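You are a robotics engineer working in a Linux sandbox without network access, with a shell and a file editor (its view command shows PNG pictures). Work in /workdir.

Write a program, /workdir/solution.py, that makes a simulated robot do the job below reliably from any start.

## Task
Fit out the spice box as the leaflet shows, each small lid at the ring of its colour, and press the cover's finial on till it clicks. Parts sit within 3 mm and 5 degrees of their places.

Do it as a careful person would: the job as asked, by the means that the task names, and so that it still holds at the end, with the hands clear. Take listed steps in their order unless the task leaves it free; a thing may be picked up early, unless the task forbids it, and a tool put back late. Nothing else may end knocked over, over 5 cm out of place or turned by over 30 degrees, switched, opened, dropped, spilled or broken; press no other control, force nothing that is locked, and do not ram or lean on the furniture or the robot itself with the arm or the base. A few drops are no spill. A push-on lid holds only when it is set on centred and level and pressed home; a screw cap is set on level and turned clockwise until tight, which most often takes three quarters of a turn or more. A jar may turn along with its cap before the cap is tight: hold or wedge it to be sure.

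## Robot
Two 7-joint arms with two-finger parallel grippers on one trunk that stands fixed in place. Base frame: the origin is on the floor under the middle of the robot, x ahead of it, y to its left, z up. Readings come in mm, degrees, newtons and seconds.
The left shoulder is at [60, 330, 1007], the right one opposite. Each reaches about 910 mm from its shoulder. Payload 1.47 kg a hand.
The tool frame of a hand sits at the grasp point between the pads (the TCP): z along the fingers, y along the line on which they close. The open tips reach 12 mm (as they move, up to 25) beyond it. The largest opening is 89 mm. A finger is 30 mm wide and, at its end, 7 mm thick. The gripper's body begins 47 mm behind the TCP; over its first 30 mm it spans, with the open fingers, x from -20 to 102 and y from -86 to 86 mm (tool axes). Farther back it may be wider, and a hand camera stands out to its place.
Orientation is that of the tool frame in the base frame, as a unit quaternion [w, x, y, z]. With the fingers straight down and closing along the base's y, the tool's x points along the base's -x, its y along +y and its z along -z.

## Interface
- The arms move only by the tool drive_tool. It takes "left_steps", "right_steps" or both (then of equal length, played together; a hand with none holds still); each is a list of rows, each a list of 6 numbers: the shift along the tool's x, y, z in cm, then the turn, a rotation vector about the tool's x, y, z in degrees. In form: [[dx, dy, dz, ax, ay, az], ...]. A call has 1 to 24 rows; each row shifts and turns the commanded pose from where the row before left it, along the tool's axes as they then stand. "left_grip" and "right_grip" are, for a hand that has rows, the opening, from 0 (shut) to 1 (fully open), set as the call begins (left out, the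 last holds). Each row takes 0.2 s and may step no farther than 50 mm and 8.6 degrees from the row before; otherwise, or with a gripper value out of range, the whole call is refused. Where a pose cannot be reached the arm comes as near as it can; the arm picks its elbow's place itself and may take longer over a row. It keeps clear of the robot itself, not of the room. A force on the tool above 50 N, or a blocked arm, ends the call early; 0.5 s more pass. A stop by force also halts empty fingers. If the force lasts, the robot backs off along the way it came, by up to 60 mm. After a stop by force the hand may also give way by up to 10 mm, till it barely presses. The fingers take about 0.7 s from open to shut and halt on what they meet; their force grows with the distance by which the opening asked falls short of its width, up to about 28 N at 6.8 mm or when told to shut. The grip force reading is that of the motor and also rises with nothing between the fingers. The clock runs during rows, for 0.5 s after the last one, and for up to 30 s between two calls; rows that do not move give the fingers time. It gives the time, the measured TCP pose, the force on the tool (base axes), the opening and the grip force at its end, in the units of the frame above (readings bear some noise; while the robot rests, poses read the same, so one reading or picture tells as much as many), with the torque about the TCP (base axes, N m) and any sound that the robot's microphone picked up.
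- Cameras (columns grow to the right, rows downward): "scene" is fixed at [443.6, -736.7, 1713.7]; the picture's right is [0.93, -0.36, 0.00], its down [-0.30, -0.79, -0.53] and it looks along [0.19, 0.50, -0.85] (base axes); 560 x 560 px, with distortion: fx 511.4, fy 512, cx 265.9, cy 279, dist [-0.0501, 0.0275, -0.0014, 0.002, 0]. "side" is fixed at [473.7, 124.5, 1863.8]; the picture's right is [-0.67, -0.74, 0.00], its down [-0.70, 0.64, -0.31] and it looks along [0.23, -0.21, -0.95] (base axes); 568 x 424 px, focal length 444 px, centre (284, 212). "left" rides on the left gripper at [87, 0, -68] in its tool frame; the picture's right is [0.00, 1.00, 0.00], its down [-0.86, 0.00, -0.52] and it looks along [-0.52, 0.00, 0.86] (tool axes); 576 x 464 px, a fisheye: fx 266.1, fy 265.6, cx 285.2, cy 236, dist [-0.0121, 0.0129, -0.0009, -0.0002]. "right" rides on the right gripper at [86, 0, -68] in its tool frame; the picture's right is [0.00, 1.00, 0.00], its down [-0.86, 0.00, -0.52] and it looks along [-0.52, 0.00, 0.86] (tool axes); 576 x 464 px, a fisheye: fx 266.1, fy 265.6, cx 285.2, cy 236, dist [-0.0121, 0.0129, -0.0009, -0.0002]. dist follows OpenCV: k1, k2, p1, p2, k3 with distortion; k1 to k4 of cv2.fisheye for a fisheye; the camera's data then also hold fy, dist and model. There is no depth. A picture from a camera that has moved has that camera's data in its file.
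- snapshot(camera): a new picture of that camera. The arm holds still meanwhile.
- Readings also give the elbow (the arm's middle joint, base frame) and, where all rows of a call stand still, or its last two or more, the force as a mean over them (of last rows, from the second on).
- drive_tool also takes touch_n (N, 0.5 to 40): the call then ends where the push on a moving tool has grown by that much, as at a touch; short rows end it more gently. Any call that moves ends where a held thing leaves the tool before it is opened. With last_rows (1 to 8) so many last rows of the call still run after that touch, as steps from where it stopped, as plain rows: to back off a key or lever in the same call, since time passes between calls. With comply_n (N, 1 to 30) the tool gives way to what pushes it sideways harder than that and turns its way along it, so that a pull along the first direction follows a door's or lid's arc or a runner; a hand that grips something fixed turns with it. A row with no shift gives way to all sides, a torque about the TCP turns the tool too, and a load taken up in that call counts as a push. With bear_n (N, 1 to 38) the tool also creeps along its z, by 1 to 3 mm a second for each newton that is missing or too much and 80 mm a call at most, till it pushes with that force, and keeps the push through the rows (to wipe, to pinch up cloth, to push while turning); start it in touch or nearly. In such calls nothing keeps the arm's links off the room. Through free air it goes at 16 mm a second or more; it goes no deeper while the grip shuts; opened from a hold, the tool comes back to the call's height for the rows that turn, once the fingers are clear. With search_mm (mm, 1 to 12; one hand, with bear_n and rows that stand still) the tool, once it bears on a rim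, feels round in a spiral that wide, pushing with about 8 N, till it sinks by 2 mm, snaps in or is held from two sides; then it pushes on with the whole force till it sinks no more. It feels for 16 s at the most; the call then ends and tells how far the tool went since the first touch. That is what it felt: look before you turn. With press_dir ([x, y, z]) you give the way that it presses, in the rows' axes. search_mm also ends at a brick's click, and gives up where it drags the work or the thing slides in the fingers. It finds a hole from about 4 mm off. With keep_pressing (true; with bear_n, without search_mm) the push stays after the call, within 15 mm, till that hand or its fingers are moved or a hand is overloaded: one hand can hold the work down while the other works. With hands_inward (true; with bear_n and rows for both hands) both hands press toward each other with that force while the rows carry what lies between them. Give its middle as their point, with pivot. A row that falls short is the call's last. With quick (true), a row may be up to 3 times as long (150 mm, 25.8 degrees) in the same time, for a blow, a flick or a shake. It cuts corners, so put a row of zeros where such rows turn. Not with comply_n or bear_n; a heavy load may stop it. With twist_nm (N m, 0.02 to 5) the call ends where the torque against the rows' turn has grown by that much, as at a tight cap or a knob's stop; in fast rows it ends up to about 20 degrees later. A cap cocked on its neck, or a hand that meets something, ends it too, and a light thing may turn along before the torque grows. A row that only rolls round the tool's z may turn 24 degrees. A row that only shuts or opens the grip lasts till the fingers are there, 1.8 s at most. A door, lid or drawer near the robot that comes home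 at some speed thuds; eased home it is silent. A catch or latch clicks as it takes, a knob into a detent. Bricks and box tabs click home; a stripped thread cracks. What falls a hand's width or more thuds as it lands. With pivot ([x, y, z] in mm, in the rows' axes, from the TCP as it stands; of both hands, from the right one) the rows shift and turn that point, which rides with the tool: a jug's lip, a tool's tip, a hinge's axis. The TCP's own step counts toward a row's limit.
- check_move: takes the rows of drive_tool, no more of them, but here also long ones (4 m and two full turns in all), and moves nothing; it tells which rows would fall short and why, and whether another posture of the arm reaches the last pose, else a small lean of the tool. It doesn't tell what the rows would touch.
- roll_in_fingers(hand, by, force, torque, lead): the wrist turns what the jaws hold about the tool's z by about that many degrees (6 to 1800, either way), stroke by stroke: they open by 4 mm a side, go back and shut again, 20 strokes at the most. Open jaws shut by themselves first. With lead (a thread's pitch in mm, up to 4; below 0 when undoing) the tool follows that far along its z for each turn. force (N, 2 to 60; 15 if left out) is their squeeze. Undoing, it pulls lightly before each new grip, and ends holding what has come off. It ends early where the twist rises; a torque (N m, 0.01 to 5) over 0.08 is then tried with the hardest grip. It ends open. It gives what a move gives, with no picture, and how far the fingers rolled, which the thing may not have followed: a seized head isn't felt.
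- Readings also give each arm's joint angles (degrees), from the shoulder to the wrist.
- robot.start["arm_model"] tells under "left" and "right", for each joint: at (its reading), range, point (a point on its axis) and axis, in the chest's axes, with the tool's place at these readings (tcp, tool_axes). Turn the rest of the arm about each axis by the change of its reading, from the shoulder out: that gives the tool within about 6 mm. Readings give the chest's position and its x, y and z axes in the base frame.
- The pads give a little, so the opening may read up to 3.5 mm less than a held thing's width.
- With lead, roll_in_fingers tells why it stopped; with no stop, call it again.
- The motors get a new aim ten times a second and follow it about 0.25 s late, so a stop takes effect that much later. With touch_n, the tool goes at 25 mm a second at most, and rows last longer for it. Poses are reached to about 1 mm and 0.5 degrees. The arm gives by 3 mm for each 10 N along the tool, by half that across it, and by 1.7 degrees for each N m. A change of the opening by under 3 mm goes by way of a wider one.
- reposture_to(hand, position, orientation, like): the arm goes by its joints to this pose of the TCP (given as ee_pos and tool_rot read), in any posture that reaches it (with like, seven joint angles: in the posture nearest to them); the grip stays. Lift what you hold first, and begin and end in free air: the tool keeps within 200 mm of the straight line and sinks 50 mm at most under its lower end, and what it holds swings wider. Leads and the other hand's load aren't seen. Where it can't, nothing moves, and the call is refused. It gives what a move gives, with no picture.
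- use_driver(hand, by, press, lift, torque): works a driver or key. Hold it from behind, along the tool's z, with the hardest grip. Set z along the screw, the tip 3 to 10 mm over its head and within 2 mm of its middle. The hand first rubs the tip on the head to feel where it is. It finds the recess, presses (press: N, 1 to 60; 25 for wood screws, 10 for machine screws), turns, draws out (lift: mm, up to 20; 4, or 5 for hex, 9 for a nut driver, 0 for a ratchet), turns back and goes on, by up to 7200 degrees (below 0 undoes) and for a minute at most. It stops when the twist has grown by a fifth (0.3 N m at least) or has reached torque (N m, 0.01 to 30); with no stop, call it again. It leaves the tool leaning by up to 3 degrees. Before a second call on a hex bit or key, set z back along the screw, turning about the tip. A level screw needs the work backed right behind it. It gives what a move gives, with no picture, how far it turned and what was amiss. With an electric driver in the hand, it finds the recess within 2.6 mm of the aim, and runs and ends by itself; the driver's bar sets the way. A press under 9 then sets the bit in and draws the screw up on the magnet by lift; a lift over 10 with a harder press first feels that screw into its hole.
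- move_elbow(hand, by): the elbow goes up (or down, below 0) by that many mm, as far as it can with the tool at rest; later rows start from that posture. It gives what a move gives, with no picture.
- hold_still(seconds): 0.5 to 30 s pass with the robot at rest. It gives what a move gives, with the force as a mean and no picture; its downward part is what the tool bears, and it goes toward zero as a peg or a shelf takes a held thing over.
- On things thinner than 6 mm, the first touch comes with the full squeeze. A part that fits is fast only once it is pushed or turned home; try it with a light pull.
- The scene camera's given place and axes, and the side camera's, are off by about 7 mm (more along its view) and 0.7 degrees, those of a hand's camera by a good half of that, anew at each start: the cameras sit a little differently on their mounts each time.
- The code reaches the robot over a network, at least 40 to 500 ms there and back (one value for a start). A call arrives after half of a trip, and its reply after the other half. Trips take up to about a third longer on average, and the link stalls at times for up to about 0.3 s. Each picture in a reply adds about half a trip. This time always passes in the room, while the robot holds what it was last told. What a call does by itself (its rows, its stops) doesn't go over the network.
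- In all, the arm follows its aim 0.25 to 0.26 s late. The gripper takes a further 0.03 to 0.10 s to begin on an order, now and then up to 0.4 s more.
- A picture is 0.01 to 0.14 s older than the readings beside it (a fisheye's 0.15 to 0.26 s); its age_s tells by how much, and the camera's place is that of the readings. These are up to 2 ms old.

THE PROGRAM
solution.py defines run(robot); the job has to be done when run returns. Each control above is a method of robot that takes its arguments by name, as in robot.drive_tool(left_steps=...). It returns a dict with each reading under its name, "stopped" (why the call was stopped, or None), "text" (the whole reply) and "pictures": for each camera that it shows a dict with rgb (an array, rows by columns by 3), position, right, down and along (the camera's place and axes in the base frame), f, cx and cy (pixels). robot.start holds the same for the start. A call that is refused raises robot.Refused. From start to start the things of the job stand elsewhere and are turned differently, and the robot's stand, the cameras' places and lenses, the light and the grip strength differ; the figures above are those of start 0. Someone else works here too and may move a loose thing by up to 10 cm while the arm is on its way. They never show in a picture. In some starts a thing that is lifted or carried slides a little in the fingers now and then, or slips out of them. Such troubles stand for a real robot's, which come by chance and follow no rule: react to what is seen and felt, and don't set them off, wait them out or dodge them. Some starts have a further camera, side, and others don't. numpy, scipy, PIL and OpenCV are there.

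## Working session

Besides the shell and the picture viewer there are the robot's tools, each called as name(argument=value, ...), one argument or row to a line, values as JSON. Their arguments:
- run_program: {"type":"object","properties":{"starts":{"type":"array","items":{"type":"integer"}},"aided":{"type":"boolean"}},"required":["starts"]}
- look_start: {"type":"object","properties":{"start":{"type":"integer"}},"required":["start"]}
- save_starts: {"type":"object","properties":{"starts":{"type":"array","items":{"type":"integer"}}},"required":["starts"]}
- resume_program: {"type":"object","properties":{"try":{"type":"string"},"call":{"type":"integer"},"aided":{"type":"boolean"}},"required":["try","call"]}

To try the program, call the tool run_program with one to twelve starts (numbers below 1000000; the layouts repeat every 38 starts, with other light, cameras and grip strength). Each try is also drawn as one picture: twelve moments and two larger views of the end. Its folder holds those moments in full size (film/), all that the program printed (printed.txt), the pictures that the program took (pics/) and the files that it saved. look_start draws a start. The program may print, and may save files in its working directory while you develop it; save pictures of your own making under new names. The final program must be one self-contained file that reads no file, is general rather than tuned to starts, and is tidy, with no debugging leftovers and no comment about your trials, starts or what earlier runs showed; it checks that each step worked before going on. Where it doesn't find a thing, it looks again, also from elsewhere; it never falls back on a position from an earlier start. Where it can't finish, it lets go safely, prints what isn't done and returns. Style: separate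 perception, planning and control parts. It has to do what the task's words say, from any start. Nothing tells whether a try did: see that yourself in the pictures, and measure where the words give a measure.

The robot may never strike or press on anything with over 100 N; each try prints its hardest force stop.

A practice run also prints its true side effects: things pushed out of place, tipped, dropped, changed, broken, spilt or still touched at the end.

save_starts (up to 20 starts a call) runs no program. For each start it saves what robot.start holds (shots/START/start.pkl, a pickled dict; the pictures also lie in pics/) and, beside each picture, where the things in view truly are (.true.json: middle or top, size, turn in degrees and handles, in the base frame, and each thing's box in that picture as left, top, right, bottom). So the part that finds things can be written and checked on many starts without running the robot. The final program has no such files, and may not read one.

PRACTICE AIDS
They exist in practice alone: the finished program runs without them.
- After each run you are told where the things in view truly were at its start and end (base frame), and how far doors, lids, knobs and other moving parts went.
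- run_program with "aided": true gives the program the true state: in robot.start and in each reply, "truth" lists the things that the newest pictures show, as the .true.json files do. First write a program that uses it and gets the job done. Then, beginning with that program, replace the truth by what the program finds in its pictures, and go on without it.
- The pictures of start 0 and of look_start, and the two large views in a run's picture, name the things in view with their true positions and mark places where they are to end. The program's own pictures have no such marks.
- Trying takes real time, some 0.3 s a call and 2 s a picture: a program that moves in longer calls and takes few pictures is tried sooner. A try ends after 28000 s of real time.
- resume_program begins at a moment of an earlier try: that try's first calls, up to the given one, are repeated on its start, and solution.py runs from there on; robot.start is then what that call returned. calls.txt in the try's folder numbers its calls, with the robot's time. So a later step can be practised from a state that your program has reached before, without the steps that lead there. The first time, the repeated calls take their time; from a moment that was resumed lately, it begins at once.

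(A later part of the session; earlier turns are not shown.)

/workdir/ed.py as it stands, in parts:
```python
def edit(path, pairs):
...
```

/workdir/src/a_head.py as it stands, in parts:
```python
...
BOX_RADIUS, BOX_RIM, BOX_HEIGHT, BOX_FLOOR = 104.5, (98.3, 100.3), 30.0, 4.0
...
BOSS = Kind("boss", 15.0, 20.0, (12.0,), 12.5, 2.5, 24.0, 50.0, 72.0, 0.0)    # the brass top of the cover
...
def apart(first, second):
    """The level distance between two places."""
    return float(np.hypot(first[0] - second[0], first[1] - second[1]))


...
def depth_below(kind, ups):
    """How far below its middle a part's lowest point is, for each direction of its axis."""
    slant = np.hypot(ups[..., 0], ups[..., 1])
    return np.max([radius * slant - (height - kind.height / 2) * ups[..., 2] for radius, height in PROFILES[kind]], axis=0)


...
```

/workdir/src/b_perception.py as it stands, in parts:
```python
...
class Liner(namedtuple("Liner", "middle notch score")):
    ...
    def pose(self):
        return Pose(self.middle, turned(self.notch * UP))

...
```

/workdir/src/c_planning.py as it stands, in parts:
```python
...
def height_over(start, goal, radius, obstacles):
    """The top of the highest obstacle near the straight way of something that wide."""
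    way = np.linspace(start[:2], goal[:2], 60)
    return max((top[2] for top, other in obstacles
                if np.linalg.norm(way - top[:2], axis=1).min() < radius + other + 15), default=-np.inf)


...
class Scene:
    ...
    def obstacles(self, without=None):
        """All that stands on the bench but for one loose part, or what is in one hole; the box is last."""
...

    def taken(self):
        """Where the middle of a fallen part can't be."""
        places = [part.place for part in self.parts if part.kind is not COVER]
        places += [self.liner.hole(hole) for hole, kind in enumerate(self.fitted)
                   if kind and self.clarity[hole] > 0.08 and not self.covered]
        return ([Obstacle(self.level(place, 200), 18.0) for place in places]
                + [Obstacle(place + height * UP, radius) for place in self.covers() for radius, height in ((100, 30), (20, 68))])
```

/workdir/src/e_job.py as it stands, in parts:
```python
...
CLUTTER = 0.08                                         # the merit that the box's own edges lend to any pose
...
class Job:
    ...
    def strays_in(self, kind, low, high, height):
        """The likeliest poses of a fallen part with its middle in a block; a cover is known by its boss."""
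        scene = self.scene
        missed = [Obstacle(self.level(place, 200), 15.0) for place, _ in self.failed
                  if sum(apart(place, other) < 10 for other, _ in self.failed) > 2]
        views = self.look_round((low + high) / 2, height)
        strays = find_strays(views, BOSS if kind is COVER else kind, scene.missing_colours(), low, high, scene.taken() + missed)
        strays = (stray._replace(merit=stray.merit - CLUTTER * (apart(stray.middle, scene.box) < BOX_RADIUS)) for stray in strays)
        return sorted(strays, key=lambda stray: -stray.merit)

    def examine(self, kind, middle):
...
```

```bash
cd /workdir && sed -n 300,620p src/e_job.py; cat dev/drop.py; cat build.py
```

```text
    def bring_near(self, part):
        """The left arm sets a part that only it reaches where the right arm reaches it too."""
        if not best_tilt(self.right.shoulder, part.kind, [part.place + part.kind.pinch * UP]):
            spot = self.spot_for(part.kind, part.place, (self.left, self.right), part)
            self.pick(self.left, part, spot)
            self.set_down(self.left, spot)

    def insert(self, pose, lead, beyond, slack):
        """Lowers the held part into its seat; where it lands on an edge, tries a little aside."""
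        arm = self.right
        arm.move(Pose(at_height(pose.place, arm.pose.place[2]), pose.axes), raised(pose, lead + 4), pace=CARRYING)
        for nudge in NUDGES:
            goal = Pose(pose.place + at_height(nudge, 0), pose.axes)
            arm.steady(raised(goal, lead + 4))
            gap = arm.lower(raised(goal, -beyond), 5) - beyond
            trace("gap", gap, arm.pose.place - pose.place)  #dbg
            if gap < slack:
                return gap
        raise Trouble(f"the {self.hold.part.kind.name} does not go home")

    def fit_at_hole(self, part, hole):
        arm, scene, kind = self.right, self.scene, part.kind
        drop = 4.0 if kind is CUP else 0.0              # the fingers stop short of the cups around
        self.bring_near(part)
        self.pick(arm, part, self.level(scene.liner.hole(hole), kind.seat + drop))
        pose = self.pose_for(arm, self.level(scene.liner.hole(hole), kind.seat + drop), scene.obstacles(hole)[:-1])
        over = kind.height + 12 - drop
        self.carry(arm, backed(raised(pose, over), 55))
        view, before = arm.look(), scene.liner
        self.follow_box(view)
        if apart(scene.liner.hole(hole), before.hole(hole)) > 8:
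            raise Trouble("the box has been moved")
        target = circle_at_hole(view, scene.liner, hole, scene.fitted[hole], 2.0)
        trace("fit", kind.name, hole, azimuth_of(pose.axes[:, 2]), scene.liner, "target", target.score, target.middle - scene.liner.hole(hole))  #dbg
        pose = Pose(self.level(target.middle, kind.seat + drop) - pose.axes @ self.hold.offset, pose.axes)
        if kind is CUP:
            self.insert(pose, kind.lead - drop, 0.0, 6.0)
        else:
            self.insert(pose, kind.lead, 4.0, 12.0)    # a lid that hangs lower in the fingers is home sooner
        arm.release(kind.width + 7)
        self.lost = scene.liner.hole(hole)
        arm.move(raised(arm.pose, over + 20), backed(raised(pose, over + 20), 45), rest=2, opening=kind.width + 7)
        content, merit, lead = hole_content([arm.look()], scene.liner, hole)
        if content is kind and merit > 0.15 and lead > 0.1:
            scene.fitted[hole] = kind
        else:
            self.inspect()
        if scene.fitted[hole] is not kind:
            raise Trouble(f"the {kind.name} at the {COLOURS[hole]} ring is not seated")
        self.lost = None

    # ---- trying again

    def make_safe(self, trouble):
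        """Puts down what a hand still holds and lifts the hands clear."""
        self.stocked = None
        if isinstance(trouble, Slipped):
            self.lost = trouble.place
        for arm in (self.left, self.right):
            try:
                if arm.load:
                    put_back, self.put_back = self.put_back, None
                    (put_back or (lambda: arm.let_go(self.scene.bench)))()
            except Trouble as more:
                self.make_safe(more)
            arm.reaches(Pose(at_height(arm.pose.place, max(arm.pose.place[2], self.scene.bench + 160)), arm.pose.axes))

    def persist(self, step, *arguments):
        for tries_left in reversed(range(TRIES)):
            try:
                return step(*arguments)
            except Trouble as trouble:
                trace("TROUBLE", step.__name__, trouble, getattr(trouble, "place", ""), self.left.readings["clock"])  #dbg
                self.make_safe(trouble)
                if not tries_left:
                    raise

    # ---- the steps of the leaflet

    def fit_liner(self):
        self.persist(self.get_ready)
        home = self.persist(self.measure_bench)
        self.persist(self.seat_liner, home)
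        self.persist(self.measure_box)
        self.lost = None

    def measure_bench(self):
        liner, _ = self.search_liner(self.left, LINER_PLACES)
        liner = self.calibrate(self.left, liner)
        self.scene.bench = liner.middle[2] - LINER_HEIGHT
        return liner.pose

    def measure_box(self):
        scene = self.scene
        liner, _ = self.search_liner(self.right, [scene.box] + LINER_PLACES[::-1])
        scene.liner = self.calibrate(self.right, liner)
        scene.bench = scene.liner.middle[2] - LINER_TOP
        scene.box = self.level(scene.liner.middle, BOX_HEIGHT)

    def locate_liner(self, near):
        """The liner's full pose, wherever it lies."""
        liner, view = self.search_liner(self.left, [near] + LINER_PLACES)
        rough = liner_pose(view, liner.pose) or liner.pose
        for back, aside in ((50, 0), (30, 50), (30, -50)):
            pose = liner_pose(self.look_at(self.left, rough.place, rough.place[2] - self.scene.bench + 180, back, aside), rough)
            if pose and lean_of(pose) < 2.5 and pose.place[2] < self.scene.bench + LINER_HEIGHT + 2.5:
                return Pose(self.level(pose.place, LINER_HEIGHT), turned(azimuth_of(pose.axes[:, 0]) * UP))
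            if pose:
                return pose
        raise Trouble("the liner is not where it was")

    def liner_is_seated(self, lying):
        box = find_circle(self.left.look(), self.level(lying.place, BOX_HEIGHT), BOX_RIM, 3)
        trace("liner seated?", box.score, box.middle - lying.place, lying.place[2] - self.scene.bench, lean_of(lying))  #dbg
        return box.score > 0.4 and lying.place[2] < self.scene.bench + LINER_TOP + 3.5 and lean_of(lying) < 2.5

    def seat_liner(self, home):
        arm, scene = self.left, self.scene
        if scene.box is not None:
            lying = self.locate_liner(arm.pose.place)
            if apart(lying.place, scene.box) < 15 and self.liner_is_seated(lying):
                return
            if lying.place[2] > scene.bench + LINER_HEIGHT or apart(lying.place, scene.box) < BOX_RADIUS + LINER_RADIUS:
                self.put_liner_down(self.lift_liner(lying, home, home), home)
        scene.box, key = self.search_box()
        seat = Pose(self.level(scene.box, LINER_TOP), turned(key * UP))
        lying = self.locate_liner(home.place)
        pinch = self.lift_liner(lying, seat, lying)
        arm.travel(raised(composed(seat, pinch), 46), arm.pose.place[2] - 2)
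        held = liner_pose(arm.look(), raised(seat, 46))
        pinch = seen_from(held, arm.pose) if held else pinch
        if not held or not self.insert_liner(seat, pinch):
            raise Trouble("the liner does not go into the box")
        arm.release(SPAN_OPENING)
        if not self.liner_is_seated(self.locate_liner(scene.box)):
            raise Trouble("the liner is not seated")

    def lift_liner(self, lying, goal, refuge):
        """Lifts the liner by a pinch that reaches the goal; in case of trouble it is put down at the refuge."""
        arm = self.left
        pinch = liner_pinch(arm.shoulder, lying, goal)
        if pinch is None:
            raise Trouble("the liner or the box is out of reach")
        pose = composed(lying, pinch)
        self.travel(arm, composed(lying, raised(pinch, 22)), SPAN_OPENING, 90)
        if arm.lower(pose, 4) > 3.5 or not arm.pinch(SPAN):
            arm.release(SPAN_OPENING)
            raise Trouble("the fingers missed the liner")
        self.put_back = lambda: self.put_liner_down(pinch, refuge)
        arm.move(raised(arm.pose, 50), pace=10)
        return pinch

    def insert_liner(self, seat, pinch):
        arm = self.left
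        for (x, y), turn in zip(NUDGES, (0, 0, 1.2, -1.2, -1.2, 1.2)):
            pose = composed(Pose(seat.place + (x, y, 0), turned(turn * UP) @ seat.axes), pinch)
            arm.move(raised(pose, 32), pace=10)
            arm.steady(raised(pose, 32))
            gap = arm.lower(raised(pose, -2), 4, 3) - 2
            held = liner_pose(arm.look(), raised(seat, gap))
            trace("liner gap", gap, held and (held.place - seat.place, turn_between(seat.axes, held.axes)))  #dbg
            if gap < 8:
                return True
            pinch = seen_from(held, arm.pose) if held else pinch
            arm.move(raised(arm.pose, 32 - gap), pace=10)
        return False

    def put_liner_down(self, pinch, place):
        arm = self.left
        pose = composed(place, pinch)
        arm.travel(raised(pose, 20), pose.place[2] + 50)
        arm.lower(raised(pose, -3), 4)
        arm.release(SPAN_OPENING)

    def fill_holes(self, kind):
        for _ in range(2 * len(COLOURS)):
            if not self.scene.lacking(kind):
                return
            self.persist(self.fit_next)
        raise Trouble(f"the {kind.name}s don't stay in their places")

    def fit_next(self):
        """Fits a cup, or once all cups are in, a lid; far holes come first, obscured ones last."""
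        scene = self.scene
        self.take_stock(CUP if scene.lacking(CUP) else LID)
        if scene.lacking(CUP):
            parts = dict.fromkeys(scene.lacking(CUP), self.find(CUP))
        else:
            parts = scene.lids_at_hand()
        if parts:
            hole = max(parts, key=lambda hole: (scene.clarity[hole] >= 0, apart(scene.liner.hole(hole), self.right.shoulder)))
            self.fit_at_hole(parts[hole], hole)
        elif scene.lacking(LID) and self.stocked is LID:
            raise Trouble(f"the {COLOURS[scene.lacking(LID)[0]]} lid is not to be seen")

    def seat_cover(self):
        arm, scene = self.right, self.scene
        self.take_stock(COVER)
        self.inspect()
        scene.fitted = [kind if clarity > 0 else CUP for kind, clarity in zip(scene.fitted, scene.clarity)]
        if scene.lacking(LID):
            self.fill_holes(LID)
            raise Trouble("a lid was out of its place")
        view = self.look_at(arm, scene.box, 230, 10)
        self.follow_box(view)
        rim = find_circle(view, scene.box, BOX_RIM, 3)
        trace("rim", rim, scene.liner)  #dbg
        seat = self.level((rim.middle + scene.box) / 2, COVER.seat)
        self.pick(arm, self.find(COVER), seat)
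        pose = self.pose_for(arm, seat, [])
        self.carry(arm, raised(pose, LID.seat + LID.height + 12 - COVER.seat))
        self.insert(pose, COVER.lead + 4, 4.0, 2.5)
        arm.release(COVER.opening)
        arm.move(raised(arm.pose, 50))
        self.lost = seat
        if apart(self.locate_boss(), seat) > 4:
            raise Trouble("the cover is not seated")
        scene.covered, self.lost = True, None

    def locate_boss(self):
        """The middle of the boss's top, from two views that agree only if the cover is right down on the box."""
        arm, scene = self.right, self.scene
        view, height = self.look_at(arm, scene.box, 250, 10), COVER.seat + COVER.mark_height
        boss = find_circle(view, self.level(scene.box, height), COVER.mark, 10)
        if boss.score < 0.45:
            rim = find_circle(view, self.level(scene.box, COVER.seat + 10), (BOX_RADIUS,), 130)
            boss = find_circle(self.look_at(arm, rim.middle, 250, 10), self.level(rim.middle, height), COVER.mark, 15)
        again = find_circle(self.look_at(arm, boss.middle, 240, 100, 0, 0, 42), boss.middle, COVER.mark, 5)
        trace("boss", boss, again.score, again.middle - boss.middle, boss.middle - scene.box)  #dbg
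        if min(boss.score, again.score) < 0.45 or apart(boss.middle, again.middle) > 1.8:
            raise Trouble("the cover is not seated")
        return boss.middle

    def fit_finial(self):
        self.right.clicked = False
        self.persist(self.press_finial)

    def press_finial(self):
        arm = self.right
        if not arm.clicked and (self.lost is None or not self.finial_is_on_pin()):
            self.set_finial()
        if not arm.clicked:
            self.press_from_above()
        if not arm.clicked and not self.finial_holds():
            raise Trouble("the finial does not click")
        self.look_at(arm, self.scene.box, 220, 160, 0, 0, 65)  #dbg

    def finial_is_on_pin(self):
        middle = self.level(self.scene.box, FINIAL.seat + FINIAL.height / 2)
        finial = self.examine(FINIAL, middle)
        return finial is not None and np.linalg.norm(finial.middle - middle) < 9 and lean_of(finial.pose) < 25

    def set_finial(self):
        """Sets the finial on the cover's pin, presses it and lets go."""
        arm, scene = self.right, self.scene
        scene.box = self.level(self.locate_boss(), BOX_HEIGHT)
        finial, seat = self.find(FINIAL), self.level(scene.box, FINIAL.seat)
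        self.bring_near(finial)
        self.pick(arm, finial, seat)
        pose = self.pose_for(arm, seat, [])
        self.carry(arm, backed(raised(pose, 22), 50))
        boss = find_circle(arm.look(), seat, COVER.mark, 8)
        trace("boss", boss)  #dbg
        if boss.score < 0.45:
            raise Trouble("the cover's pin is not where it was")
        self.insert(Pose(boss.middle - pose.axes @ self.hold.offset, pose.axes), FINIAL.lead, 6.0, 6.8)
        arm.press()
        trace("finial gap", arm.pose.place - pose.place, arm.clicked)  #dbg
        arm.release(FINIAL.opening)
        arm.move(raised(arm.pose, 45))
        scene.box, self.lost = self.level(boss.middle, BOX_HEIGHT), seat

    def press_from_above(self):
        """Presses the finial that sits on the pin with the tips of the shut fingers."""
        arm, top = self.right, self.level(self.scene.box, FINIAL.seat + FINIAL.height)
        pose = pinch_pose(top, azimuth_of(top - arm.shoulder), best_tilt(arm.shoulder, FINIAL, [top]) or 50, 0.0)
        self.travel(arm, raised(pose, 20), 0.0, 150)
        arm.steady(raised(pose, 12))
        if arm.lower(raised(pose, -5), 2, 2) < 2:
            raise Trouble("the finial has left its pin")
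        arm.press()
        trace("finial gap from above", arm.pose.place - pose.place, arm.clicked)  #dbg
        arm.move(raised(arm.pose, 45))

    def finial_holds(self):
        """Pulls the finial up a little: it holds if the cover's weight comes with it."""
        arm, finial = self.right, Part(FINIAL, self.level(self.scene.box, FINIAL.seat))
        self.scene.parts.append(finial)
        self.pick(arm, finial, finial.place)
        gripped = arm.pose
        arm.move(raised(gripped, 5), pace=2)
        weight = arm.weigh()
        trace("finial gap pull", weight)  #dbg
        if weight < 2.0:
            return False
        arm.lower(gripped, 5, 2)
        arm.release(FINIAL.opening)
        return True


def run(robot):
    job = Job(robot)
    steps = {"liner": job.fit_liner, "cups": lambda: job.fill_holes(CUP), "lids": lambda: job.fill_holes(LID),
             "cover": lambda: job.persist(job.seat_cover), "finial": job.fit_finial}
    try:
        for name in list(steps):
            steps[name]()
            del steps[name]
    except Trouble as trouble:
        print(f"Not done: {', '.join(steps)}; {trouble}.")
    for arm in (job.right, job.left):
        with contextlib.suppress(Trouble):
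            job.park(arm)


# ---- development: drops made on purpose ----
_RATES = {"cup": 0.006, "lid": 0.008, "cover": 0.02, "finial": 0.04, "liner": 0.02}
_plain_drive, _state = Arm._drive, {}
def _dropping_drive(self, rows, **options):
    if "rng" not in _state:
        _state["rng"] = np.random.default_rng(int(abs(sum(self.readings["left_ee_pos"])) * 10) + _SEED); _state["n"] = {}
    if self.load and len(rows) > 2 and "touch_n" not in options:
        name = "liner" if self.load > 52 else "cup" if self.load > 40 else "lid" if self.load < 18 else "finial" if _state["job"].scene.covered else "cover"
        hits = np.nonzero(_state["rng"].random(len(rows)) < _RATES[name] / (1 + 2 * _state["n"].get(name, 0) * (name not in ("cup", "lid"))))[0]
        if len(hits) and hits[0] > 0 and _state["n"].get(name, 0) < (2 if name == "lid" else 1):
            k = int(hits[0]); _state["n"][name] = _state["n"].get(name, 0) + 1
            stopped = _plain_drive(self, rows[:k], **options)
            if stopped: return stopped
            width, self.load = self.load, None
            _plain_drive(self, rows[k:k + 2], **{f"{self.side}_grip": min((width + 14) / FULL_OPENING, 1)})
            _plain_drive(self, [STILL], **{f"{self.side}_grip": 0.0})
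            trace("DROP", name, self.pose.place, self.opening)
            if self.opening < width - 5: raise Slipped(self.pose.place)
            self.load = width
            return _plain_drive(self, rows[k + 2:] + [STILL], **options)
    return _plain_drive(self, rows, **options)
Arm._drive = _dropping_drive
_plain_init = Job.__init__
def _init(self, robot):
    _plain_init(self, robot); _state["job"] = self
Job.__init__ = _init
_SEED = 0
import sys,glob
s=''.join(open(f).read() for f in sorted(glob.glob('/workdir/src/*.py')))
if 'final' in sys.argv:
    s=''.join(l for l in s.splitlines(True) if not l.rstrip().endswith('#dbg'))
else:
    for f in sys.argv[1:]:
        if f.isdigit() or f[0].isdigit():
            import off,pickle,numpy as np
            st,pics,_=pickle.load(open(off.rundir(int(f) if f.isdigit() else f)+'/shots.pkl','rb'))
            M={h:off.Mount(pics[h],off.Pose(np.array(st[h+'_ee_pos']),off.q2R(st[h+'_tool_rot']))) for h in('left','right')}
            import re
            log=open(off.rundir(int(f) if f.isdigit() else f)+'/log.txt').read()
            m=re.findall(r'calibrated right .*?array\(\[(.*?)\]\), notch=np.float64\((.*?)\)',log)[-1]
            s+='\nCORR='+repr({h:c.tolist() for h,c in off.corrections(f).items()})+'\nLINER0=([%s],%s)'%m
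            s+='\nMOUNTS='+repr({h:(m.place.tolist(),m.axes.tolist()) for h,m in M.items()})+'\n'
        else: s+=open(f).read()
    s+=open('/workdir/dev/wrap.py').read()
compile(s,'solution.py','exec')
open('/workdir/solution.py','w').write(s); print(len(s.splitlines()),'lines')
```

```bash
cd /workdir && python3 - <<'E'
from ed import edit
edit('src/c_planning.py', [('''    def taken(self):
''','''    def bears(self, stray):
        """Whether the bench, or a thing close by, could hold a fallen part up in this pose."""
        support = max(self.bench, height_over(stray.middle, stray.middle, 15, self.obstacles()))
        return stray.kind is BOSS or stray.middle[2] - depth_below(stray.kind, stray.up) < support + 12

    def taken(self):
''')])
edit('src/e_job.py', [('''        strays = (stray._replace(merit=stray.merit - CLUTTER * (apart(stray.middle, scene.box) < BOX_RADIUS)) for stray in strays)
''','''        strays = (stray._replace(merit=stray.merit - CLUTTER * (apart(stray.middle, scene.box) < BOX_RADIUS))
                  for stray in strays if scene.bears(stray))
''')])
E
python3 build.py dev/drop.py; cat dev/wrap.py; cat ev.sh tr.sh lg.sh
```

```text
1961 lines


# ---- development wrapper ----
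import pickle as _pickle, traceback as _tb, time as _time
np.set_printoptions(suppress=True, precision=2, linewidth=220)
_LOG = None
def trace(*a):
    print("   #", *[round(x, 2) if isinstance(x, float) else x for x in a], file=_LOG, flush=True)
class _Spy:
    def __init__(s, robot):
        s._r = robot; s.start = robot.start; s.Refused = robot.Refused; s.n = 0; s.shots = []; s.last = robot.start; s.cmd = {}
    def __getattr__(s, name):
        f = getattr(s._r, name)
        def call(**kw):
            s.n += 1
            if s.last["clock"] > 3000: raise RuntimeError("cut off")
            r = f(**kw)
            if name == "snapshot":
                c = kw["camera"]
                s.shots.append((s.n, c, {k: v for k, v in r["pictures"][c].items() if k != "rgb"}, s.last[c + "_ee_pos"], s.last[c + "_opening"], (r.get("truth"), s.last[c + "_tool_rot"], s.last[c + "_joint angles"])))
                print(s.n, "snap", c, file=_LOG, flush=True)
            elif name == "hold_still" and kw["seconds"] < 1: s.last = r
            elif name == "check_move":
                print(s.n, "check", r, file=_LOG, flush=True)
            else:
                s.prev = s.last; s.last = r
                h = kw.get("hand") or ("left" if "left_steps" in kw else "right")
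                o = {k: (round(v, 2) if isinstance(v, float) else v) for k, v in kw.items() if "steps" not in k and k not in ("hand", "position", "orientation", "like", "press_dir")}
                if name == "reposture_to": s.cmd[h] = Pose(np.array(kw["position"]), Rotation.from_quat(np.roll(kw["orientation"], -1)).as_matrix())
                now = Pose(np.array(r[h + "_ee_pos"]), Rotation.from_quat(np.roll(r[h + "_tool_rot"], -1)).as_matrix())
                if h not in s.cmd or r["stopped"] or "bear_n" in kw or np.linalg.norm(s.cmd[h].place - np.array(s.prev.get(h + "_ee_pos"))) > 6: s.cmd[h] = now
                else:
                    for row in kw.get(h + "_steps", ()): p, A = s.cmd[h]; s.cmd[h] = Pose(p + A @ row[:3] * 10, A @ turned(row[3:]))
                o = {k.split("_")[-1] if "grip" in k else k: v for k, v in o.items()}
                err = "n" + str((now.place - s.cmd[h].place).round(1)) + str((s.cmd[h].axes @ turn_between(s.cmd[h].axes, now.axes)).round(1))
                extra = {k[:22]: str(v)[:60] for k, v in r.items() if k not in _KNOWN and "allow" not in k and not k.startswith("stopped")}
                print(s.n, r["clock"], h[0], len(kw.get(h + "_steps", ())), o or "", r[h + "_ee_pos"], err, "F", r[h + "_force"], "o", r[h + "_opening"], r[h + "_grip_force"],
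                      np.array(r[h + "_joint angles"]).round().astype(int), (r["stopped"] or "").replace("stopped in ", "")[:75], extra or "", file=_LOG, flush=True)
                if "search_mm" in kw or "bear_n" in kw: print("      ", [l for l in r["text"].split("\n") if l.split(":")[0] not in _KNOWN and "allow" not in l], file=_LOG, flush=True)
            return r
        return call
_KNOWN = {"stopped", "text", "clock", "chest position", "chest axes", "truth", "pictures"} | {h + "_" + k for h in ("left", "right") for k in ("ee_pos", "tool_rot", "force", "mean force", "moment", "opening", "grip_force", "joint angles", "elbow")}
_run = run
def run(robot):
    global _LOG
    _LOG = open("log.txt", "w"); spy = _Spy(robot); t = _time.time()
    try:
        _run(spy)
    except Exception:
        _tb.print_exc(); _tb.print_exc(file=_LOG)
    print("real", round(_time.time() - t), "cpu", round(_time.process_time()), "clock", spy.last["clock"], "calls", spy.n)
    _LOG.close()
    _pickle.dump(({k: v for k, v in spy.start.items() if k != "pictures"}, {c: {k: v for k, v in p.items() if k != "rgb"} for c, p in spy.start["pictures"].items()}, spy.shots), open("shots.pkl", "wb"))

def resumed(robot, fitted=None, covered=False):
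    robot.start = dict(robot.start)
    robot.start["pictures"] = {c: robot.snapshot(camera=c)["pictures"][c] for c in ("left", "right")}
    job = Job(robot); sc = job.scene
    for a in (job.left, job.right): a.mount.place, a.mount.axes = map(np.array, MOUNTS[a.side]); a.mount.correction = np.array(CORR[a.side])
    sc.liner = Liner(np.array(LINER0[0]), LINER0[1], 1.0); sc.bench = sc.liner.middle[2] - LINER_TOP; sc.box = sc.level(sc.liner.middle, 30)
    if fitted: sc.fitted = [{"-": None, "c": CUP, "l": LID}[c] for c in fitted]
    sc.covered = covered
    print("   # calibrated left", job.left.mount.correction, file=_LOG); print("   # calibrated right", job.right.mount.correction, sc.liner, file=_LOG)
    _pickle.dump(MOUNTS, open("mounts.pkl", "wb"))
    return job
#!/bin/bash
# ev.sh dir [width]: the events of a run, in short
./tr.sh $1 'TROUBLE|stand up|strays|finial gap|DROP|Traceback|Error' 400 | sed -E 's/(strays [a-z]+ [-0-9.]+ \[[^]]*\] [-0-9]+ [-0-9]+)( [-0-9.]+)?.*/\1 |\2/; s/\.[0-9]*( |\])/\1/3g; s/TROUBLE [a-z_]+/T/; s/a part has slipped out of the fingers/slip/' | cut -c1-${2:-150}
#!/bin/bash
# tr.sh dir pattern
awk '{ if ($1 ~ /^[0-9]+$/) n=$1; else print n, $0 }' runs/$1/log.txt | grep -E "${2:-.}" | sed 's/  */ /g; s/np.float64//g; s/array//g; s/\(\.[0-9][0-9]\)[0-9]*/\1/g; s/Liner(middle=(//; s/Circle(middle=(//; s/[(),]//g; s/ # / /; s/\[ /[/g; s/ \]/]/g' | cut -c1-${3:-200}
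#!/bin/bash
# lg.sh dir from to
awk -v a=$2 -v b=$3 '{ if ($1 ~ /^[0-9]+$/) n=$1; if (n>=a && n<=b) print }' runs/$1/log.txt | grep -v ' snap ' | sed 's/  */ /g; s/n\[[^]]*\]\[[^]]*\] //; s/, / /g; s/np.float64//g; s/array//g; s/\(\.[0-9][0-9]\)[0-9]*/\1/g' | cut -c1-${4:-190}
```

run_program(
  starts=[0,2,32,36,37,5,9,12],
  aided=true,
)

```text
start 0: the program ran to its end; ended at 934 s after 630 calls; force stops 0; side effects: none; picture: runs/034_start0/film.png
truly, at the start (base frame, mm): spice box middle [770.0, -150.0, 755.0], turned -90.0 degrees; wooden liner middle [873.0, 129.0, 748.0], turned -64.0 degrees; spice cup middle [584.0, 243.0, 758.0], turned -67.0 degrees; white cup lid middle [655.0, -383.0, 753.0], turned -85.0 degrees; spice cup middle [570.0, 164.0, 758.0], turned -79.0 degrees; red cup lid middle [578.0, -459.0, 753.0], turned -105.0 degrees; spice cup middle [569.0, 88.0, 758.0], turned -95.0 degrees; orange cup lid middle [660.0, -570.0, 753.0], turned -93.0 degrees; spice cup middle [588.0, 17.0, 758.0], turned -87.0 degrees; yellow cup lid middle [568.0, -285.0, 753.0], turned -93.0 degrees; spice cup middle [661.0, 248.0, 758.0], turned -91.0 degrees; green cup lid middle [657.0, -479.0, 753.0], turned -80.0 degrees; spice cup middle [684.0, 172.0, 758.0], turned -112.0 degrees; blue cup lid middle [578.0, -566.0, 753.0], turned -62.0 degrees; spice cup middle [699.0, 72.0, 758.0], turned -74.0 degrees; purple cup lid middle [568.0, -373.0, 753.0], turned -93.0 degrees
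truly, at the end (base frame, mm): spice box middle [769.0, -149.0, 755.0], turned -90.0 degrees; wooden liner middle [769.0, -148.0, 752.0], turned -90.0 degrees; spice cup middle [701.0, -147.0, 762.0], turned -117.0 degrees; white cup lid middle [770.0, -149.0, 787.0], turned -66.0 degrees; spice cup middle [728.0, -95.0, 762.0], turned -104.0 degrees; red cup lid middle [832.0, -119.0, 787.0], turned -75.0 degrees; spice cup middle [784.0, -214.0, 762.0], turned -124.0 degrees; orange cup lid middle [785.0, -81.0, 787.0], turned -53.0 degrees; spice cup middle [784.0, -82.0, 762.0], turned -114.0 degrees; yellow cup lid middle [729.0, -94.0, 787.0], turned -81.0 degrees; spice cup middle [728.0, -201.0, 762.0], turned -123.0 degrees; green cup lid middle [702.0, -148.0, 787.0], turned -45.0 degrees; spice cup middle [770.0, -148.0, 762.0], turned -132.0 degrees; blue cup lid middle [728.0, -201.0, 787.0], turned -25.0 degrees; spice cup middle [831.0, -177.0, 762.0], turned -63.0 degrees; purple cup lid middle [784.0, -214.0, 787.0], turned -79.0 degrees
real 1328 cpu 108 clock 934.2 calls 630

start 2: the program ran to its end; ended at 2103 s after 1007 calls; force stops 0; side effects: none; picture: runs/034_start2/film.png
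truly, at the start (base frame, mm): spice box middle [777.0, -150.0, 755.0], turned -91.0 degrees; wooden liner middle [805.0, 124.0, 748.0], turned -65.0 degrees; spice cup middle [640.0, 306.0, 758.0], turned -103.0 degrees; white cup lid middle [653.0, -375.0, 753.0], turned -101.0 degrees; spice cup middle [568.0, 172.0, 758.0], turned -98.0 degrees; red cup lid middle [585.0, -459.0, 753.0], turned -89.0 degrees; spice cup middle [586.0, 85.0, 758.0], turned -69.0 degrees; orange cup lid middle [728.0, -582.0, 753.0], turned -66.0 degrees; spice cup middle [582.0, -17.0, 758.0], turned -105.0 degrees; yellow cup lid middle [562.0, -320.0, 753.0], turned -85.0 degrees; spice cup middle [729.0, 291.0, 758.0], turned -62.0 degrees; green cup lid middle [674.0, -448.0, 753.0], turned -98.0 degrees; spice cup middle [652.0, 193.0, 758.0], turned -100.0 degrees; blue cup lid middle [640.0, -548.0, 753.0], turned -58.0 degrees; spice cup middle [662.0, 78.0, 758.0], turned -90.0 degrees; purple cup lid middle [577.0, -385.0, 753.0], turned -89.0 degrees
truly, at the end (base frame, mm): spice box middle [777.0, -150.0, 755.0], turned -91.0 degrees; wooden liner middle [777.0, -151.0, 752.0], turned -90.0 degrees; spice cup middle [709.0, -152.0, 762.0], turned -142.0 degrees; white cup lid middle [778.0, -150.0, 787.0], turned -83.0 degrees; spice cup middle [735.0, -98.0, 762.0], turned -126.0 degrees; red cup lid middle [840.0, -123.0, 787.0], turned -61.0 degrees; spice cup middle [792.0, -218.0, 762.0], turned -94.0 degrees; orange cup lid middle [794.0, -85.0, 787.0], turned -26.0 degrees; spice cup middle [838.0, -181.0, 762.0], turned -94.0 degrees; yellow cup lid middle [735.0, -97.0, 787.0], turned -67.0 degrees; spice cup middle [735.0, -204.0, 762.0], turned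 -92.0 degrees; green cup lid middle [710.0, -152.0, 787.0], turned -72.0 degrees; spice cup middle [778.0, -151.0, 762.0], turned -131.0 degrees; blue cup lid middle [736.0, -204.0, 787.0], turned -26.0 degrees; spice cup middle [793.0, -85.0, 762.0], turned -116.0 degrees; purple cup lid middle [793.0, -219.0, 787.0], turned -74.0 degrees
real 2478 cpu 289 clock 2102.8 calls 1007

start 32: the program ran to its end; ended at 1435 s after 718 calls; force stops 0; side effects: none; picture: runs/034_start32/film.png
truly, at the start (base frame, mm): spice box middle [814.0, -145.0, 755.0], turned -85.0 degrees; wooden liner middle [837.0, 112.0, 748.0], turned -66.0 degrees; spice cup middle [634.0, 306.0, 758.0], turned -74.0 degrees; white cup lid middle [662.0, -363.0, 753.0], turned -93.0 degrees; spice cup middle [595.0, 179.0, 758.0], turned -103.0 degrees; red cup lid middle [573.0, -461.0, 753.0], turned -82.0 degrees; spice cup middle [583.0, 75.0, 758.0], turned -81.0 degrees; orange cup lid middle [657.0, -526.0, 753.0], turned -79.0 degrees; spice cup middle [574.0, -33.0, 758.0], turned -95.0 degrees; yellow cup lid middle [580.0, -201.0, 753.0], turned -97.0 degrees; spice cup middle [704.0, 290.0, 758.0], turned -94.0 degrees; green cup lid middle [655.0, -453.0, 753.0], turned -92.0 degrees; spice cup middle [664.0, 146.0, 758.0], turned -92.0 degrees; blue cup lid middle [591.0, -605.0, 753.0], turned -78.0 degrees; spice cup middle [653.0, 76.0, 758.0], turned -99.0 degrees; purple cup lid middle [559.0, -292.0, 753.0], turned -89.0 degrees
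truly, at the end (base frame, mm): spice box middle [815.0, -145.0, 755.0], turned -85.0 degrees; wooden liner middle [815.0, -144.0, 752.0], turned -85.0 degrees; spice cup middle [748.0, -149.0, 762.0], turned -118.0 degrees; white cup lid middle [816.0, -145.0, 787.0], turned -76.0 degrees; spice cup middle [769.0, -94.0, 762.0], turned -129.0 degrees; red cup lid middle [875.0, -109.0, 787.0], turned -52.0 degrees; spice cup middle [836.0, -209.0, 762.0], turned -112.0 degrees; orange cup lid middle [825.0, -78.0, 787.0], turned -42.0 degrees; spice cup middle [878.0, -168.0, 762.0], turned -108.0 degrees; yellow cup lid middle [769.0, -94.0, 787.0], turned -92.0 degrees; spice cup middle [778.0, -201.0, 762.0], turned -132.0 degrees; green cup lid middle [748.0, -149.0, 787.0], turned -65.0 degrees; spice cup middle [815.0, -145.0, 762.0], turned -116.0 degrees; blue cup lid middle [778.0, -200.0, 787.0], turned -41.0 degrees; spice cup middle [825.0, -78.0, 762.0], turned -125.0 degrees; purple cup lid middle [836.0, -209.0, 787.0], turned -85.0 degrees
real 1821 cpu 147 clock 1434.6 calls 718

start 36: the program ran to its end; ended at 1139 s after 711 calls; force stops 0; side effects: none; picture: runs/034_start36/film.png
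truly, at the start (base frame, mm): spice box middle [770.0, -150.0, 755.0], turned -90.0 degrees; wooden liner middle [863.0, 154.0, 748.0], turned -65.0 degrees; spice cup middle [592.0, 262.0, 758.0], turned -89.0 degrees; white cup lid middle [658.0, -389.0, 753.0], turned -86.0 degrees; spice cup middle [593.0, 172.0, 758.0], turned -85.0 degrees; red cup lid middle [577.0, -465.0, 753.0], turned -105.0 degrees; spice cup middle [593.0, 80.0, 758.0], turned -89.0 degrees; orange cup lid middle [664.0, -590.0, 753.0], turned -81.0 degrees; spice cup middle [601.0, -76.0, 758.0], turned -91.0 degrees; yellow cup lid middle [578.0, -297.0, 753.0], turned -85.0 degrees; spice cup middle [671.0, 270.0, 758.0], turned -77.0 degrees; green cup lid middle [657.0, -508.0, 753.0], turned -83.0 degrees; spice cup middle [658.0, 146.0, 758.0], turned -93.0 degrees; blue cup lid middle [565.0, -582.0, 753.0], turned -98.0 degrees; spice cup middle [596.0, 14.0, 758.0], turned -78.0 degrees; purple cup lid middle [591.0, -366.0, 753.0], turned -88.0 degrees
truly, at the end (base frame, mm): spice box middle [770.0, -150.0, 755.0], turned -90.0 degrees; wooden liner middle [770.0, -151.0, 752.0], turned -90.0 degrees; spice cup middle [703.0, -152.0, 762.0], turned -141.0 degrees; white cup lid middle [771.0, -151.0, 787.0], turned -66.0 degrees; spice cup middle [729.0, -98.0, 762.0], turned -108.0 degrees; red cup lid middle [833.0, -122.0, 787.0], turned -75.0 degrees; spice cup middle [786.0, -218.0, 762.0], turned -117.0 degrees; orange cup lid middle [786.0, -84.0, 787.0], turned -40.0 degrees; spice cup middle [832.0, -181.0, 762.0], turned -76.0 degrees; yellow cup lid middle [729.0, -97.0, 787.0], turned -70.0 degrees; spice cup middle [727.0, -204.0, 762.0], turned -112.0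 degrees; green cup lid middle [703.0, -153.0, 787.0], turned -51.0 degrees; spice cup middle [771.0, -151.0, 762.0], turned -117.0 degrees; blue cup lid middle [728.0, -204.0, 787.0], turned -61.0 degrees; spice cup middle [786.0, -85.0, 762.0], turned -102.0 degrees; purple cup lid middle [787.0, -218.0, 787.0], turned -74.0 degrees
real 1598 cpu 167 clock 1139.4 calls 711

start 37: the program ran to its end; ended at 1262 s after 785 calls; force stops 0; side effects: none; picture: runs/034_start37/film.png
truly, at the start (base frame, mm): spice box middle [782.0, -153.0, 755.0], turned -89.0 degrees; wooden liner middle [827.0, 144.0, 748.0], turned -66.0 degrees; spice cup middle [569.0, 241.0, 758.0], turned -88.0 degrees; white cup lid middle [684.0, -366.0, 753.0], turned -98.0 degrees; spice cup middle [576.0, 165.0, 758.0], turned -100.0 degrees; red cup lid middle [588.0, -459.0, 753.0], turned -74.0 degrees; spice cup middle [564.0, 81.0, 758.0], turned -85.0 degrees; orange cup lid middle [694.0, -541.0, 753.0], turned -102.0 degrees; spice cup middle [575.0, -82.0, 758.0], turned -54.0 degrees; yellow cup lid middle [568.0, -301.0, 753.0], turned -107.0 degrees; spice cup middle [653.0, 268.0, 758.0], turned -76.0 degrees; green cup lid middle [689.0, -470.0, 753.0], turned -98.0 degrees; spice cup middle [648.0, 162.0, 758.0], turned -86.0 degrees; blue cup lid middle [596.0, -577.0, 753.0], turned -110.0 degrees; spice cup middle [590.0, 7.0, 758.0], turned -70.0 degrees; purple cup lid middle [579.0, -375.0, 753.0], turned -83.0 degrees
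truly, at the end (base frame, mm): spice box middle [782.0, -153.0, 755.0], turned -89.0 degrees; wooden liner middle [782.0, -153.0, 752.0], turned -89.0 degrees; spice cup middle [715.0, -154.0, 762.0], turned -137.0 degrees; white cup lid middle [784.0, -152.0, 787.0], turned -81.0 degrees; spice cup middle [740.0, -100.0, 762.0], turned -126.0 degrees; red cup lid middle [844.0, -122.0, 787.0], turned -43.0 degrees; spice cup middle [800.0, -218.0, 762.0], turned -116.0 degrees; orange cup lid middle [797.0, -87.0, 787.0], turned -62.0 degrees; spice cup middle [844.0, -181.0, 762.0], turned -37.0 degrees; yellow cup lid middle [740.0, -99.0, 787.0], turned -90.0 degrees; spice cup middle [741.0, -207.0, 762.0], turned -116.0 degrees; green cup lid middle [715.0, -154.0, 787.0], turned -70.0 degrees; spice cup middle [783.0, -152.0, 762.0], turned -111.0 degrees; blue cup lid middle [742.0, -207.0, 787.0], turned -75.0 degrees; spice cup middle [797.0, -86.0, 762.0], turned -93.0 degrees; purple cup lid middle [800.0, -218.0, 787.0], turned -70.0 degrees
real 1752 cpu 190 clock 1262.1 calls 785

start 5: the program ran to its end; ended at 1248 s after 817 calls; force stops 0; side effects: none; picture: runs/034_start5/film.png
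truly, at the start (base frame, mm): spice box middle [770.0, -153.0, 755.0], turned -91.0 degrees; wooden liner middle [805.0, 124.0, 748.0], turned -65.0 degrees; spice cup middle [567.0, 237.0, 758.0], turned -75.0 degrees; white cup lid middle [669.0, -369.0, 753.0], turned -99.0 degrees; spice cup middle [588.0, 162.0, 758.0], turned -104.0 degrees; red cup lid middle [583.0, -466.0, 753.0], turned -58.0 degrees; spice cup middle [585.0, 86.0, 758.0], turned -95.0 degrees; orange cup lid middle [710.0, -589.0, 753.0], turned -84.0 degrees; spice cup middle [588.0, 15.0, 758.0], turned -100.0 degrees; yellow cup lid middle [591.0, -252.0, 753.0], turned -56.0 degrees; spice cup middle [644.0, 246.0, 758.0], turned -70.0 degrees; green cup lid middle [666.0, -486.0, 753.0], turned -105.0 degrees; spice cup middle [662.0, 158.0, 758.0], turned -90.0 degrees; blue cup lid middle [637.0, -569.0, 753.0], turned -77.0 degrees; spice cup middle [657.0, 73.0, 758.0], turned -86.0 degrees; purple cup lid middle [577.0, -353.0, 753.0], turned -70.0 degrees
truly, at the end (base frame, mm): spice box middle [769.0, -151.0, 755.0], turned -92.0 degrees; wooden liner middle [769.0, -152.0, 752.0], turned -92.0 degrees; spice cup middle [701.0, -150.0, 762.0], turned -109.0 degrees; white cup lid middle [769.0, -151.0, 787.0], turned -82.0 degrees; spice cup middle [729.0, -98.0, 762.0], turned -127.0 degrees; red cup lid middle [833.0, -126.0, 787.0], turned -30.0 degrees; spice cup middle [769.0, -152.0, 762.0], turned -121.0 degrees; orange cup lid middle [788.0, -87.0, 787.0], turned -43.0 degrees; spice cup middle [829.0, -184.0, 762.0], turned -92.0 degrees; yellow cup lid middle [730.0, -99.0, 787.0], turned -45.0 degrees; spice cup middle [725.0, -205.0, 762.0], turned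 -104.0 degrees; green cup lid middle [701.0, -150.0, 787.0], turned -74.0 degrees; spice cup middle [782.0, -219.0, 762.0], turned -117.0 degrees; blue cup lid middle [725.0, -205.0, 787.0], turned -44.0 degrees; spice cup middle [787.0, -87.0, 762.0], turned -113.0 degrees; purple cup lid middle [782.0, -220.0, 787.0], turned -59.0 degrees
real 1788 cpu 196 clock 1247.6 calls 817

start 9: the program ran to its end; ended at 1082 s after 687 calls; force stops 0; side effects: none; picture: runs/034_start9/film.png
truly, at the start (base frame, mm): spice box middle [777.0, -148.0, 755.0], turned -89.0 degrees; wooden liner middle [848.0, 121.0, 748.0], turned -60.0 degrees; spice cup middle [658.0, 326.0, 758.0], turned -82.0 degrees; white cup lid middle [662.0, -374.0, 753.0], turned -101.0 degrees; spice cup middle [564.0, 187.0, 758.0], turned -96.0 degrees; red cup lid middle [573.0, -479.0, 753.0], turned -93.0 degrees; spice cup middle [578.0, 115.0, 758.0], turned -113.0 degrees; orange cup lid middle [660.0, -556.0, 753.0], turned -88.0 degrees; spice cup middle [590.0, -12.0, 758.0], turned -103.0 degrees; yellow cup lid middle [593.0, -237.0, 753.0], turned -93.0 degrees; spice cup middle [655.0, 239.0, 758.0], turned -89.0 degrees; green cup lid middle [665.0, -456.0, 753.0], turned -77.0 degrees; spice cup middle [654.0, 160.0, 758.0], turned -80.0 degrees; blue cup lid middle [584.0, -556.0, 753.0], turned -94.0 degrees; spice cup middle [654.0, 64.0, 758.0], turned -84.0 degrees; purple cup lid middle [582.0, -366.0, 753.0], turned -99.0 degrees
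truly, at the end (base frame, mm): spice box middle [777.0, -148.0, 755.0], turned -89.0 degrees; wooden liner middle [777.0, -148.0, 752.0], turned -89.0 degrees; spice cup middle [710.0, -148.0, 762.0], turned -125.0 degrees; white cup lid middle [778.0, -146.0, 787.0], turned -82.0 degrees; spice cup middle [735.0, -96.0, 762.0], turned -126.0 degrees; red cup lid middle [838.0, -118.0, 787.0], turned -62.0 degrees; spice cup middle [793.0, -214.0, 762.0], turned -145.0 degrees; orange cup lid middle [792.0, -80.0, 787.0], turned -49.0 degrees; spice cup middle [840.0, -176.0, 762.0], turned -92.0 degrees; yellow cup lid middle [735.0, -95.0, 787.0], turned -82.0 degrees; spice cup middle [737.0, -201.0, 762.0], turned -121.0 degrees; green cup lid middle [711.0, -148.0, 787.0], turned -49.0 degrees; spice cup middle [777.0, -147.0, 762.0], turned -109.0 degrees; blue cup lid middle [737.0, -200.0, 787.0], turned -60.0 degrees; spice cup middle [792.0, -81.0, 762.0], turned -110.0 degrees; spice cup middle [838.0, -117.0, 762.0], turned -111.0 degrees
real 1514 cpu 131 clock 1081.9 calls 687

start 12: the program ran to its end; ended at 3001 s after 1218 calls; force stops 0; side effects: none; picture: runs/034_start12/film.png
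truly, at the start (base frame, mm): spice box middle [770.0, -150.0, 755.0], turned -90.0 degrees; wooden liner middle [831.0, 157.0, 748.0], turned -65.0 degrees; spice cup middle [594.0, 279.0, 758.0], turned -111.0 degrees; white cup lid middle [653.0, -369.0, 753.0], turned -87.0 degrees; spice cup middle [589.0, 172.0, 758.0], turned -91.0 degrees; red cup lid middle [570.0, -460.0, 753.0], turned -95.0 degrees; spice cup middle [578.0, 108.0, 758.0], turned -85.0 degrees; orange cup lid middle [665.0, -564.0, 753.0], turned -75.0 degrees; spice cup middle [586.0, 18.0, 758.0], turned -80.0 degrees; yellow cup lid middle [573.0, -283.0, 753.0], turned -77.0 degrees; spice cup middle [662.0, 238.0, 758.0], turned -90.0 degrees; green cup lid middle [646.0, -475.0, 753.0], turned -82.0 degrees; spice cup middle [660.0, 157.0, 758.0], turned -97.0 degrees; blue cup lid middle [583.0, -589.0, 753.0], turned -104.0 degrees; spice cup middle [645.0, 92.0, 758.0], turned -89.0 degrees; purple cup lid middle [583.0, -386.0, 753.0], turned -106.0 degrees
truly, at the end (base frame, mm): spice box middle [770.0, -150.0, 755.0], turned -90.0 degrees; wooden liner middle [770.0, -150.0, 752.0], turned -89.0 degrees; spice cup middle [703.0, -151.0, 762.0], turned -157.0 degrees; white cup lid middle [771.0, -151.0, 787.0], turned -69.0 degrees; spice cup middle [727.0, -98.0, 762.0], turned -115.0 degrees; red cup lid middle [833.0, -119.0, 787.0], turned -65.0 degrees; spice cup middle [786.0, -217.0, 762.0], turned -116.0 degrees; orange cup lid middle [786.0, -84.0, 787.0], turned -34.0 degrees; spice cup middle [832.0, -179.0, 762.0], turned -73.0 degrees; yellow cup lid middle [728.0, -98.0, 787.0], turned -63.0 degrees; spice cup middle [729.0, -204.0, 762.0], turned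 -122.0 degrees; green cup lid middle [704.0, -151.0, 787.0], turned -52.0 degrees; spice cup middle [770.0, -151.0, 762.0], turned -122.0 degrees; blue cup lid middle [729.0, -204.0, 787.0], turned -67.0 degrees; spice cup middle [785.0, -84.0, 762.0], turned -116.0 degrees; purple cup lid middle [786.0, -216.0, 787.0], turned -93.0 degrees
Traceback (most recent call last):
  File "solution.py", line 1944, in run
    _run(spy)
    ~~~~^^^^^
  File "solution.py", line 1861, in run
    steps[name]()
    ~~~~~~~~~~~^^
  File "solution.py", line 1858, in <lambda>
    "cover": lambda: job.persist(job.seat_cover), "finial": job.fit_finial}
                     ~~~~~~~~~~~^^^^^^^^^^^^^^^^
  File "solution.py", line 1625, in persist
    return step(*arguments)
  File "solution.py", line 1752, in seat_cover
    self.take_stock(COVER)
    ~~~~~~~~~~~~~~~^^^^^^^
  File "solution.py", line 1483, in take_stock
    stray = self.next_stray(kind)
  File "solution.py", line 1442, in next_stray
    return stray or self.search_stray(kind, SEARCH_PLACES if scene.is_short_of(kind) else ())
                    ~~~~~~~~~~~~~~~~~^^^^^^^^^^^^^^^^^^^^^^^^^^^^^^^^^^^^^^^^^^^^^^^^^^^^^^^^
  File "solution.py", line 1418, in search_stray
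    strays = self.strays_in(kind, self.level(place - SEARCH_HALF, 0), self.level(place + SEARCH_HALF, height - 15), height)
  File "solution.py", line 1398, in strays_in
    views = self.look_round((low + high) / 2, height)
  File "solution.py", line 1318, in look_round
    return [self.look_at(arm, place, height + 135, *stance) for stance in ROUND_VIEWS]
            ~~~~~~~~~~~~^^^^^^^^^^^^^^^^^^^^^^^^^^^^^^^^^^^
  File "solution.py", line 1313, in look_at
    return self.look_from(arm, eye, swing, tilt)
           ~~~~~~~~~~~~~~^^^^^^^^^^^^^^^^^^^^^^^
  File "solution.py", line 1308, in look_from
    return arm.look()
           ~~~~~~~~^^
  File "solution.py", line 1253, in look
    picture = self.robot.snapshot(camera=self.side)["pictures"][self.side]
              ~~~~~~~~~~~~~~~~~~~^^^^^^^^^^^^^^^^^^
  File "solution.py", line 1912, in call
    if s.last["clock"] > 3000: raise RuntimeError("cut off")
                               ^^^^^^^^^^^^^^^^^^^^^^^^^^^^^
RuntimeError: cut off
real 3754 cpu 923 clock 3000.8 calls 1219
```

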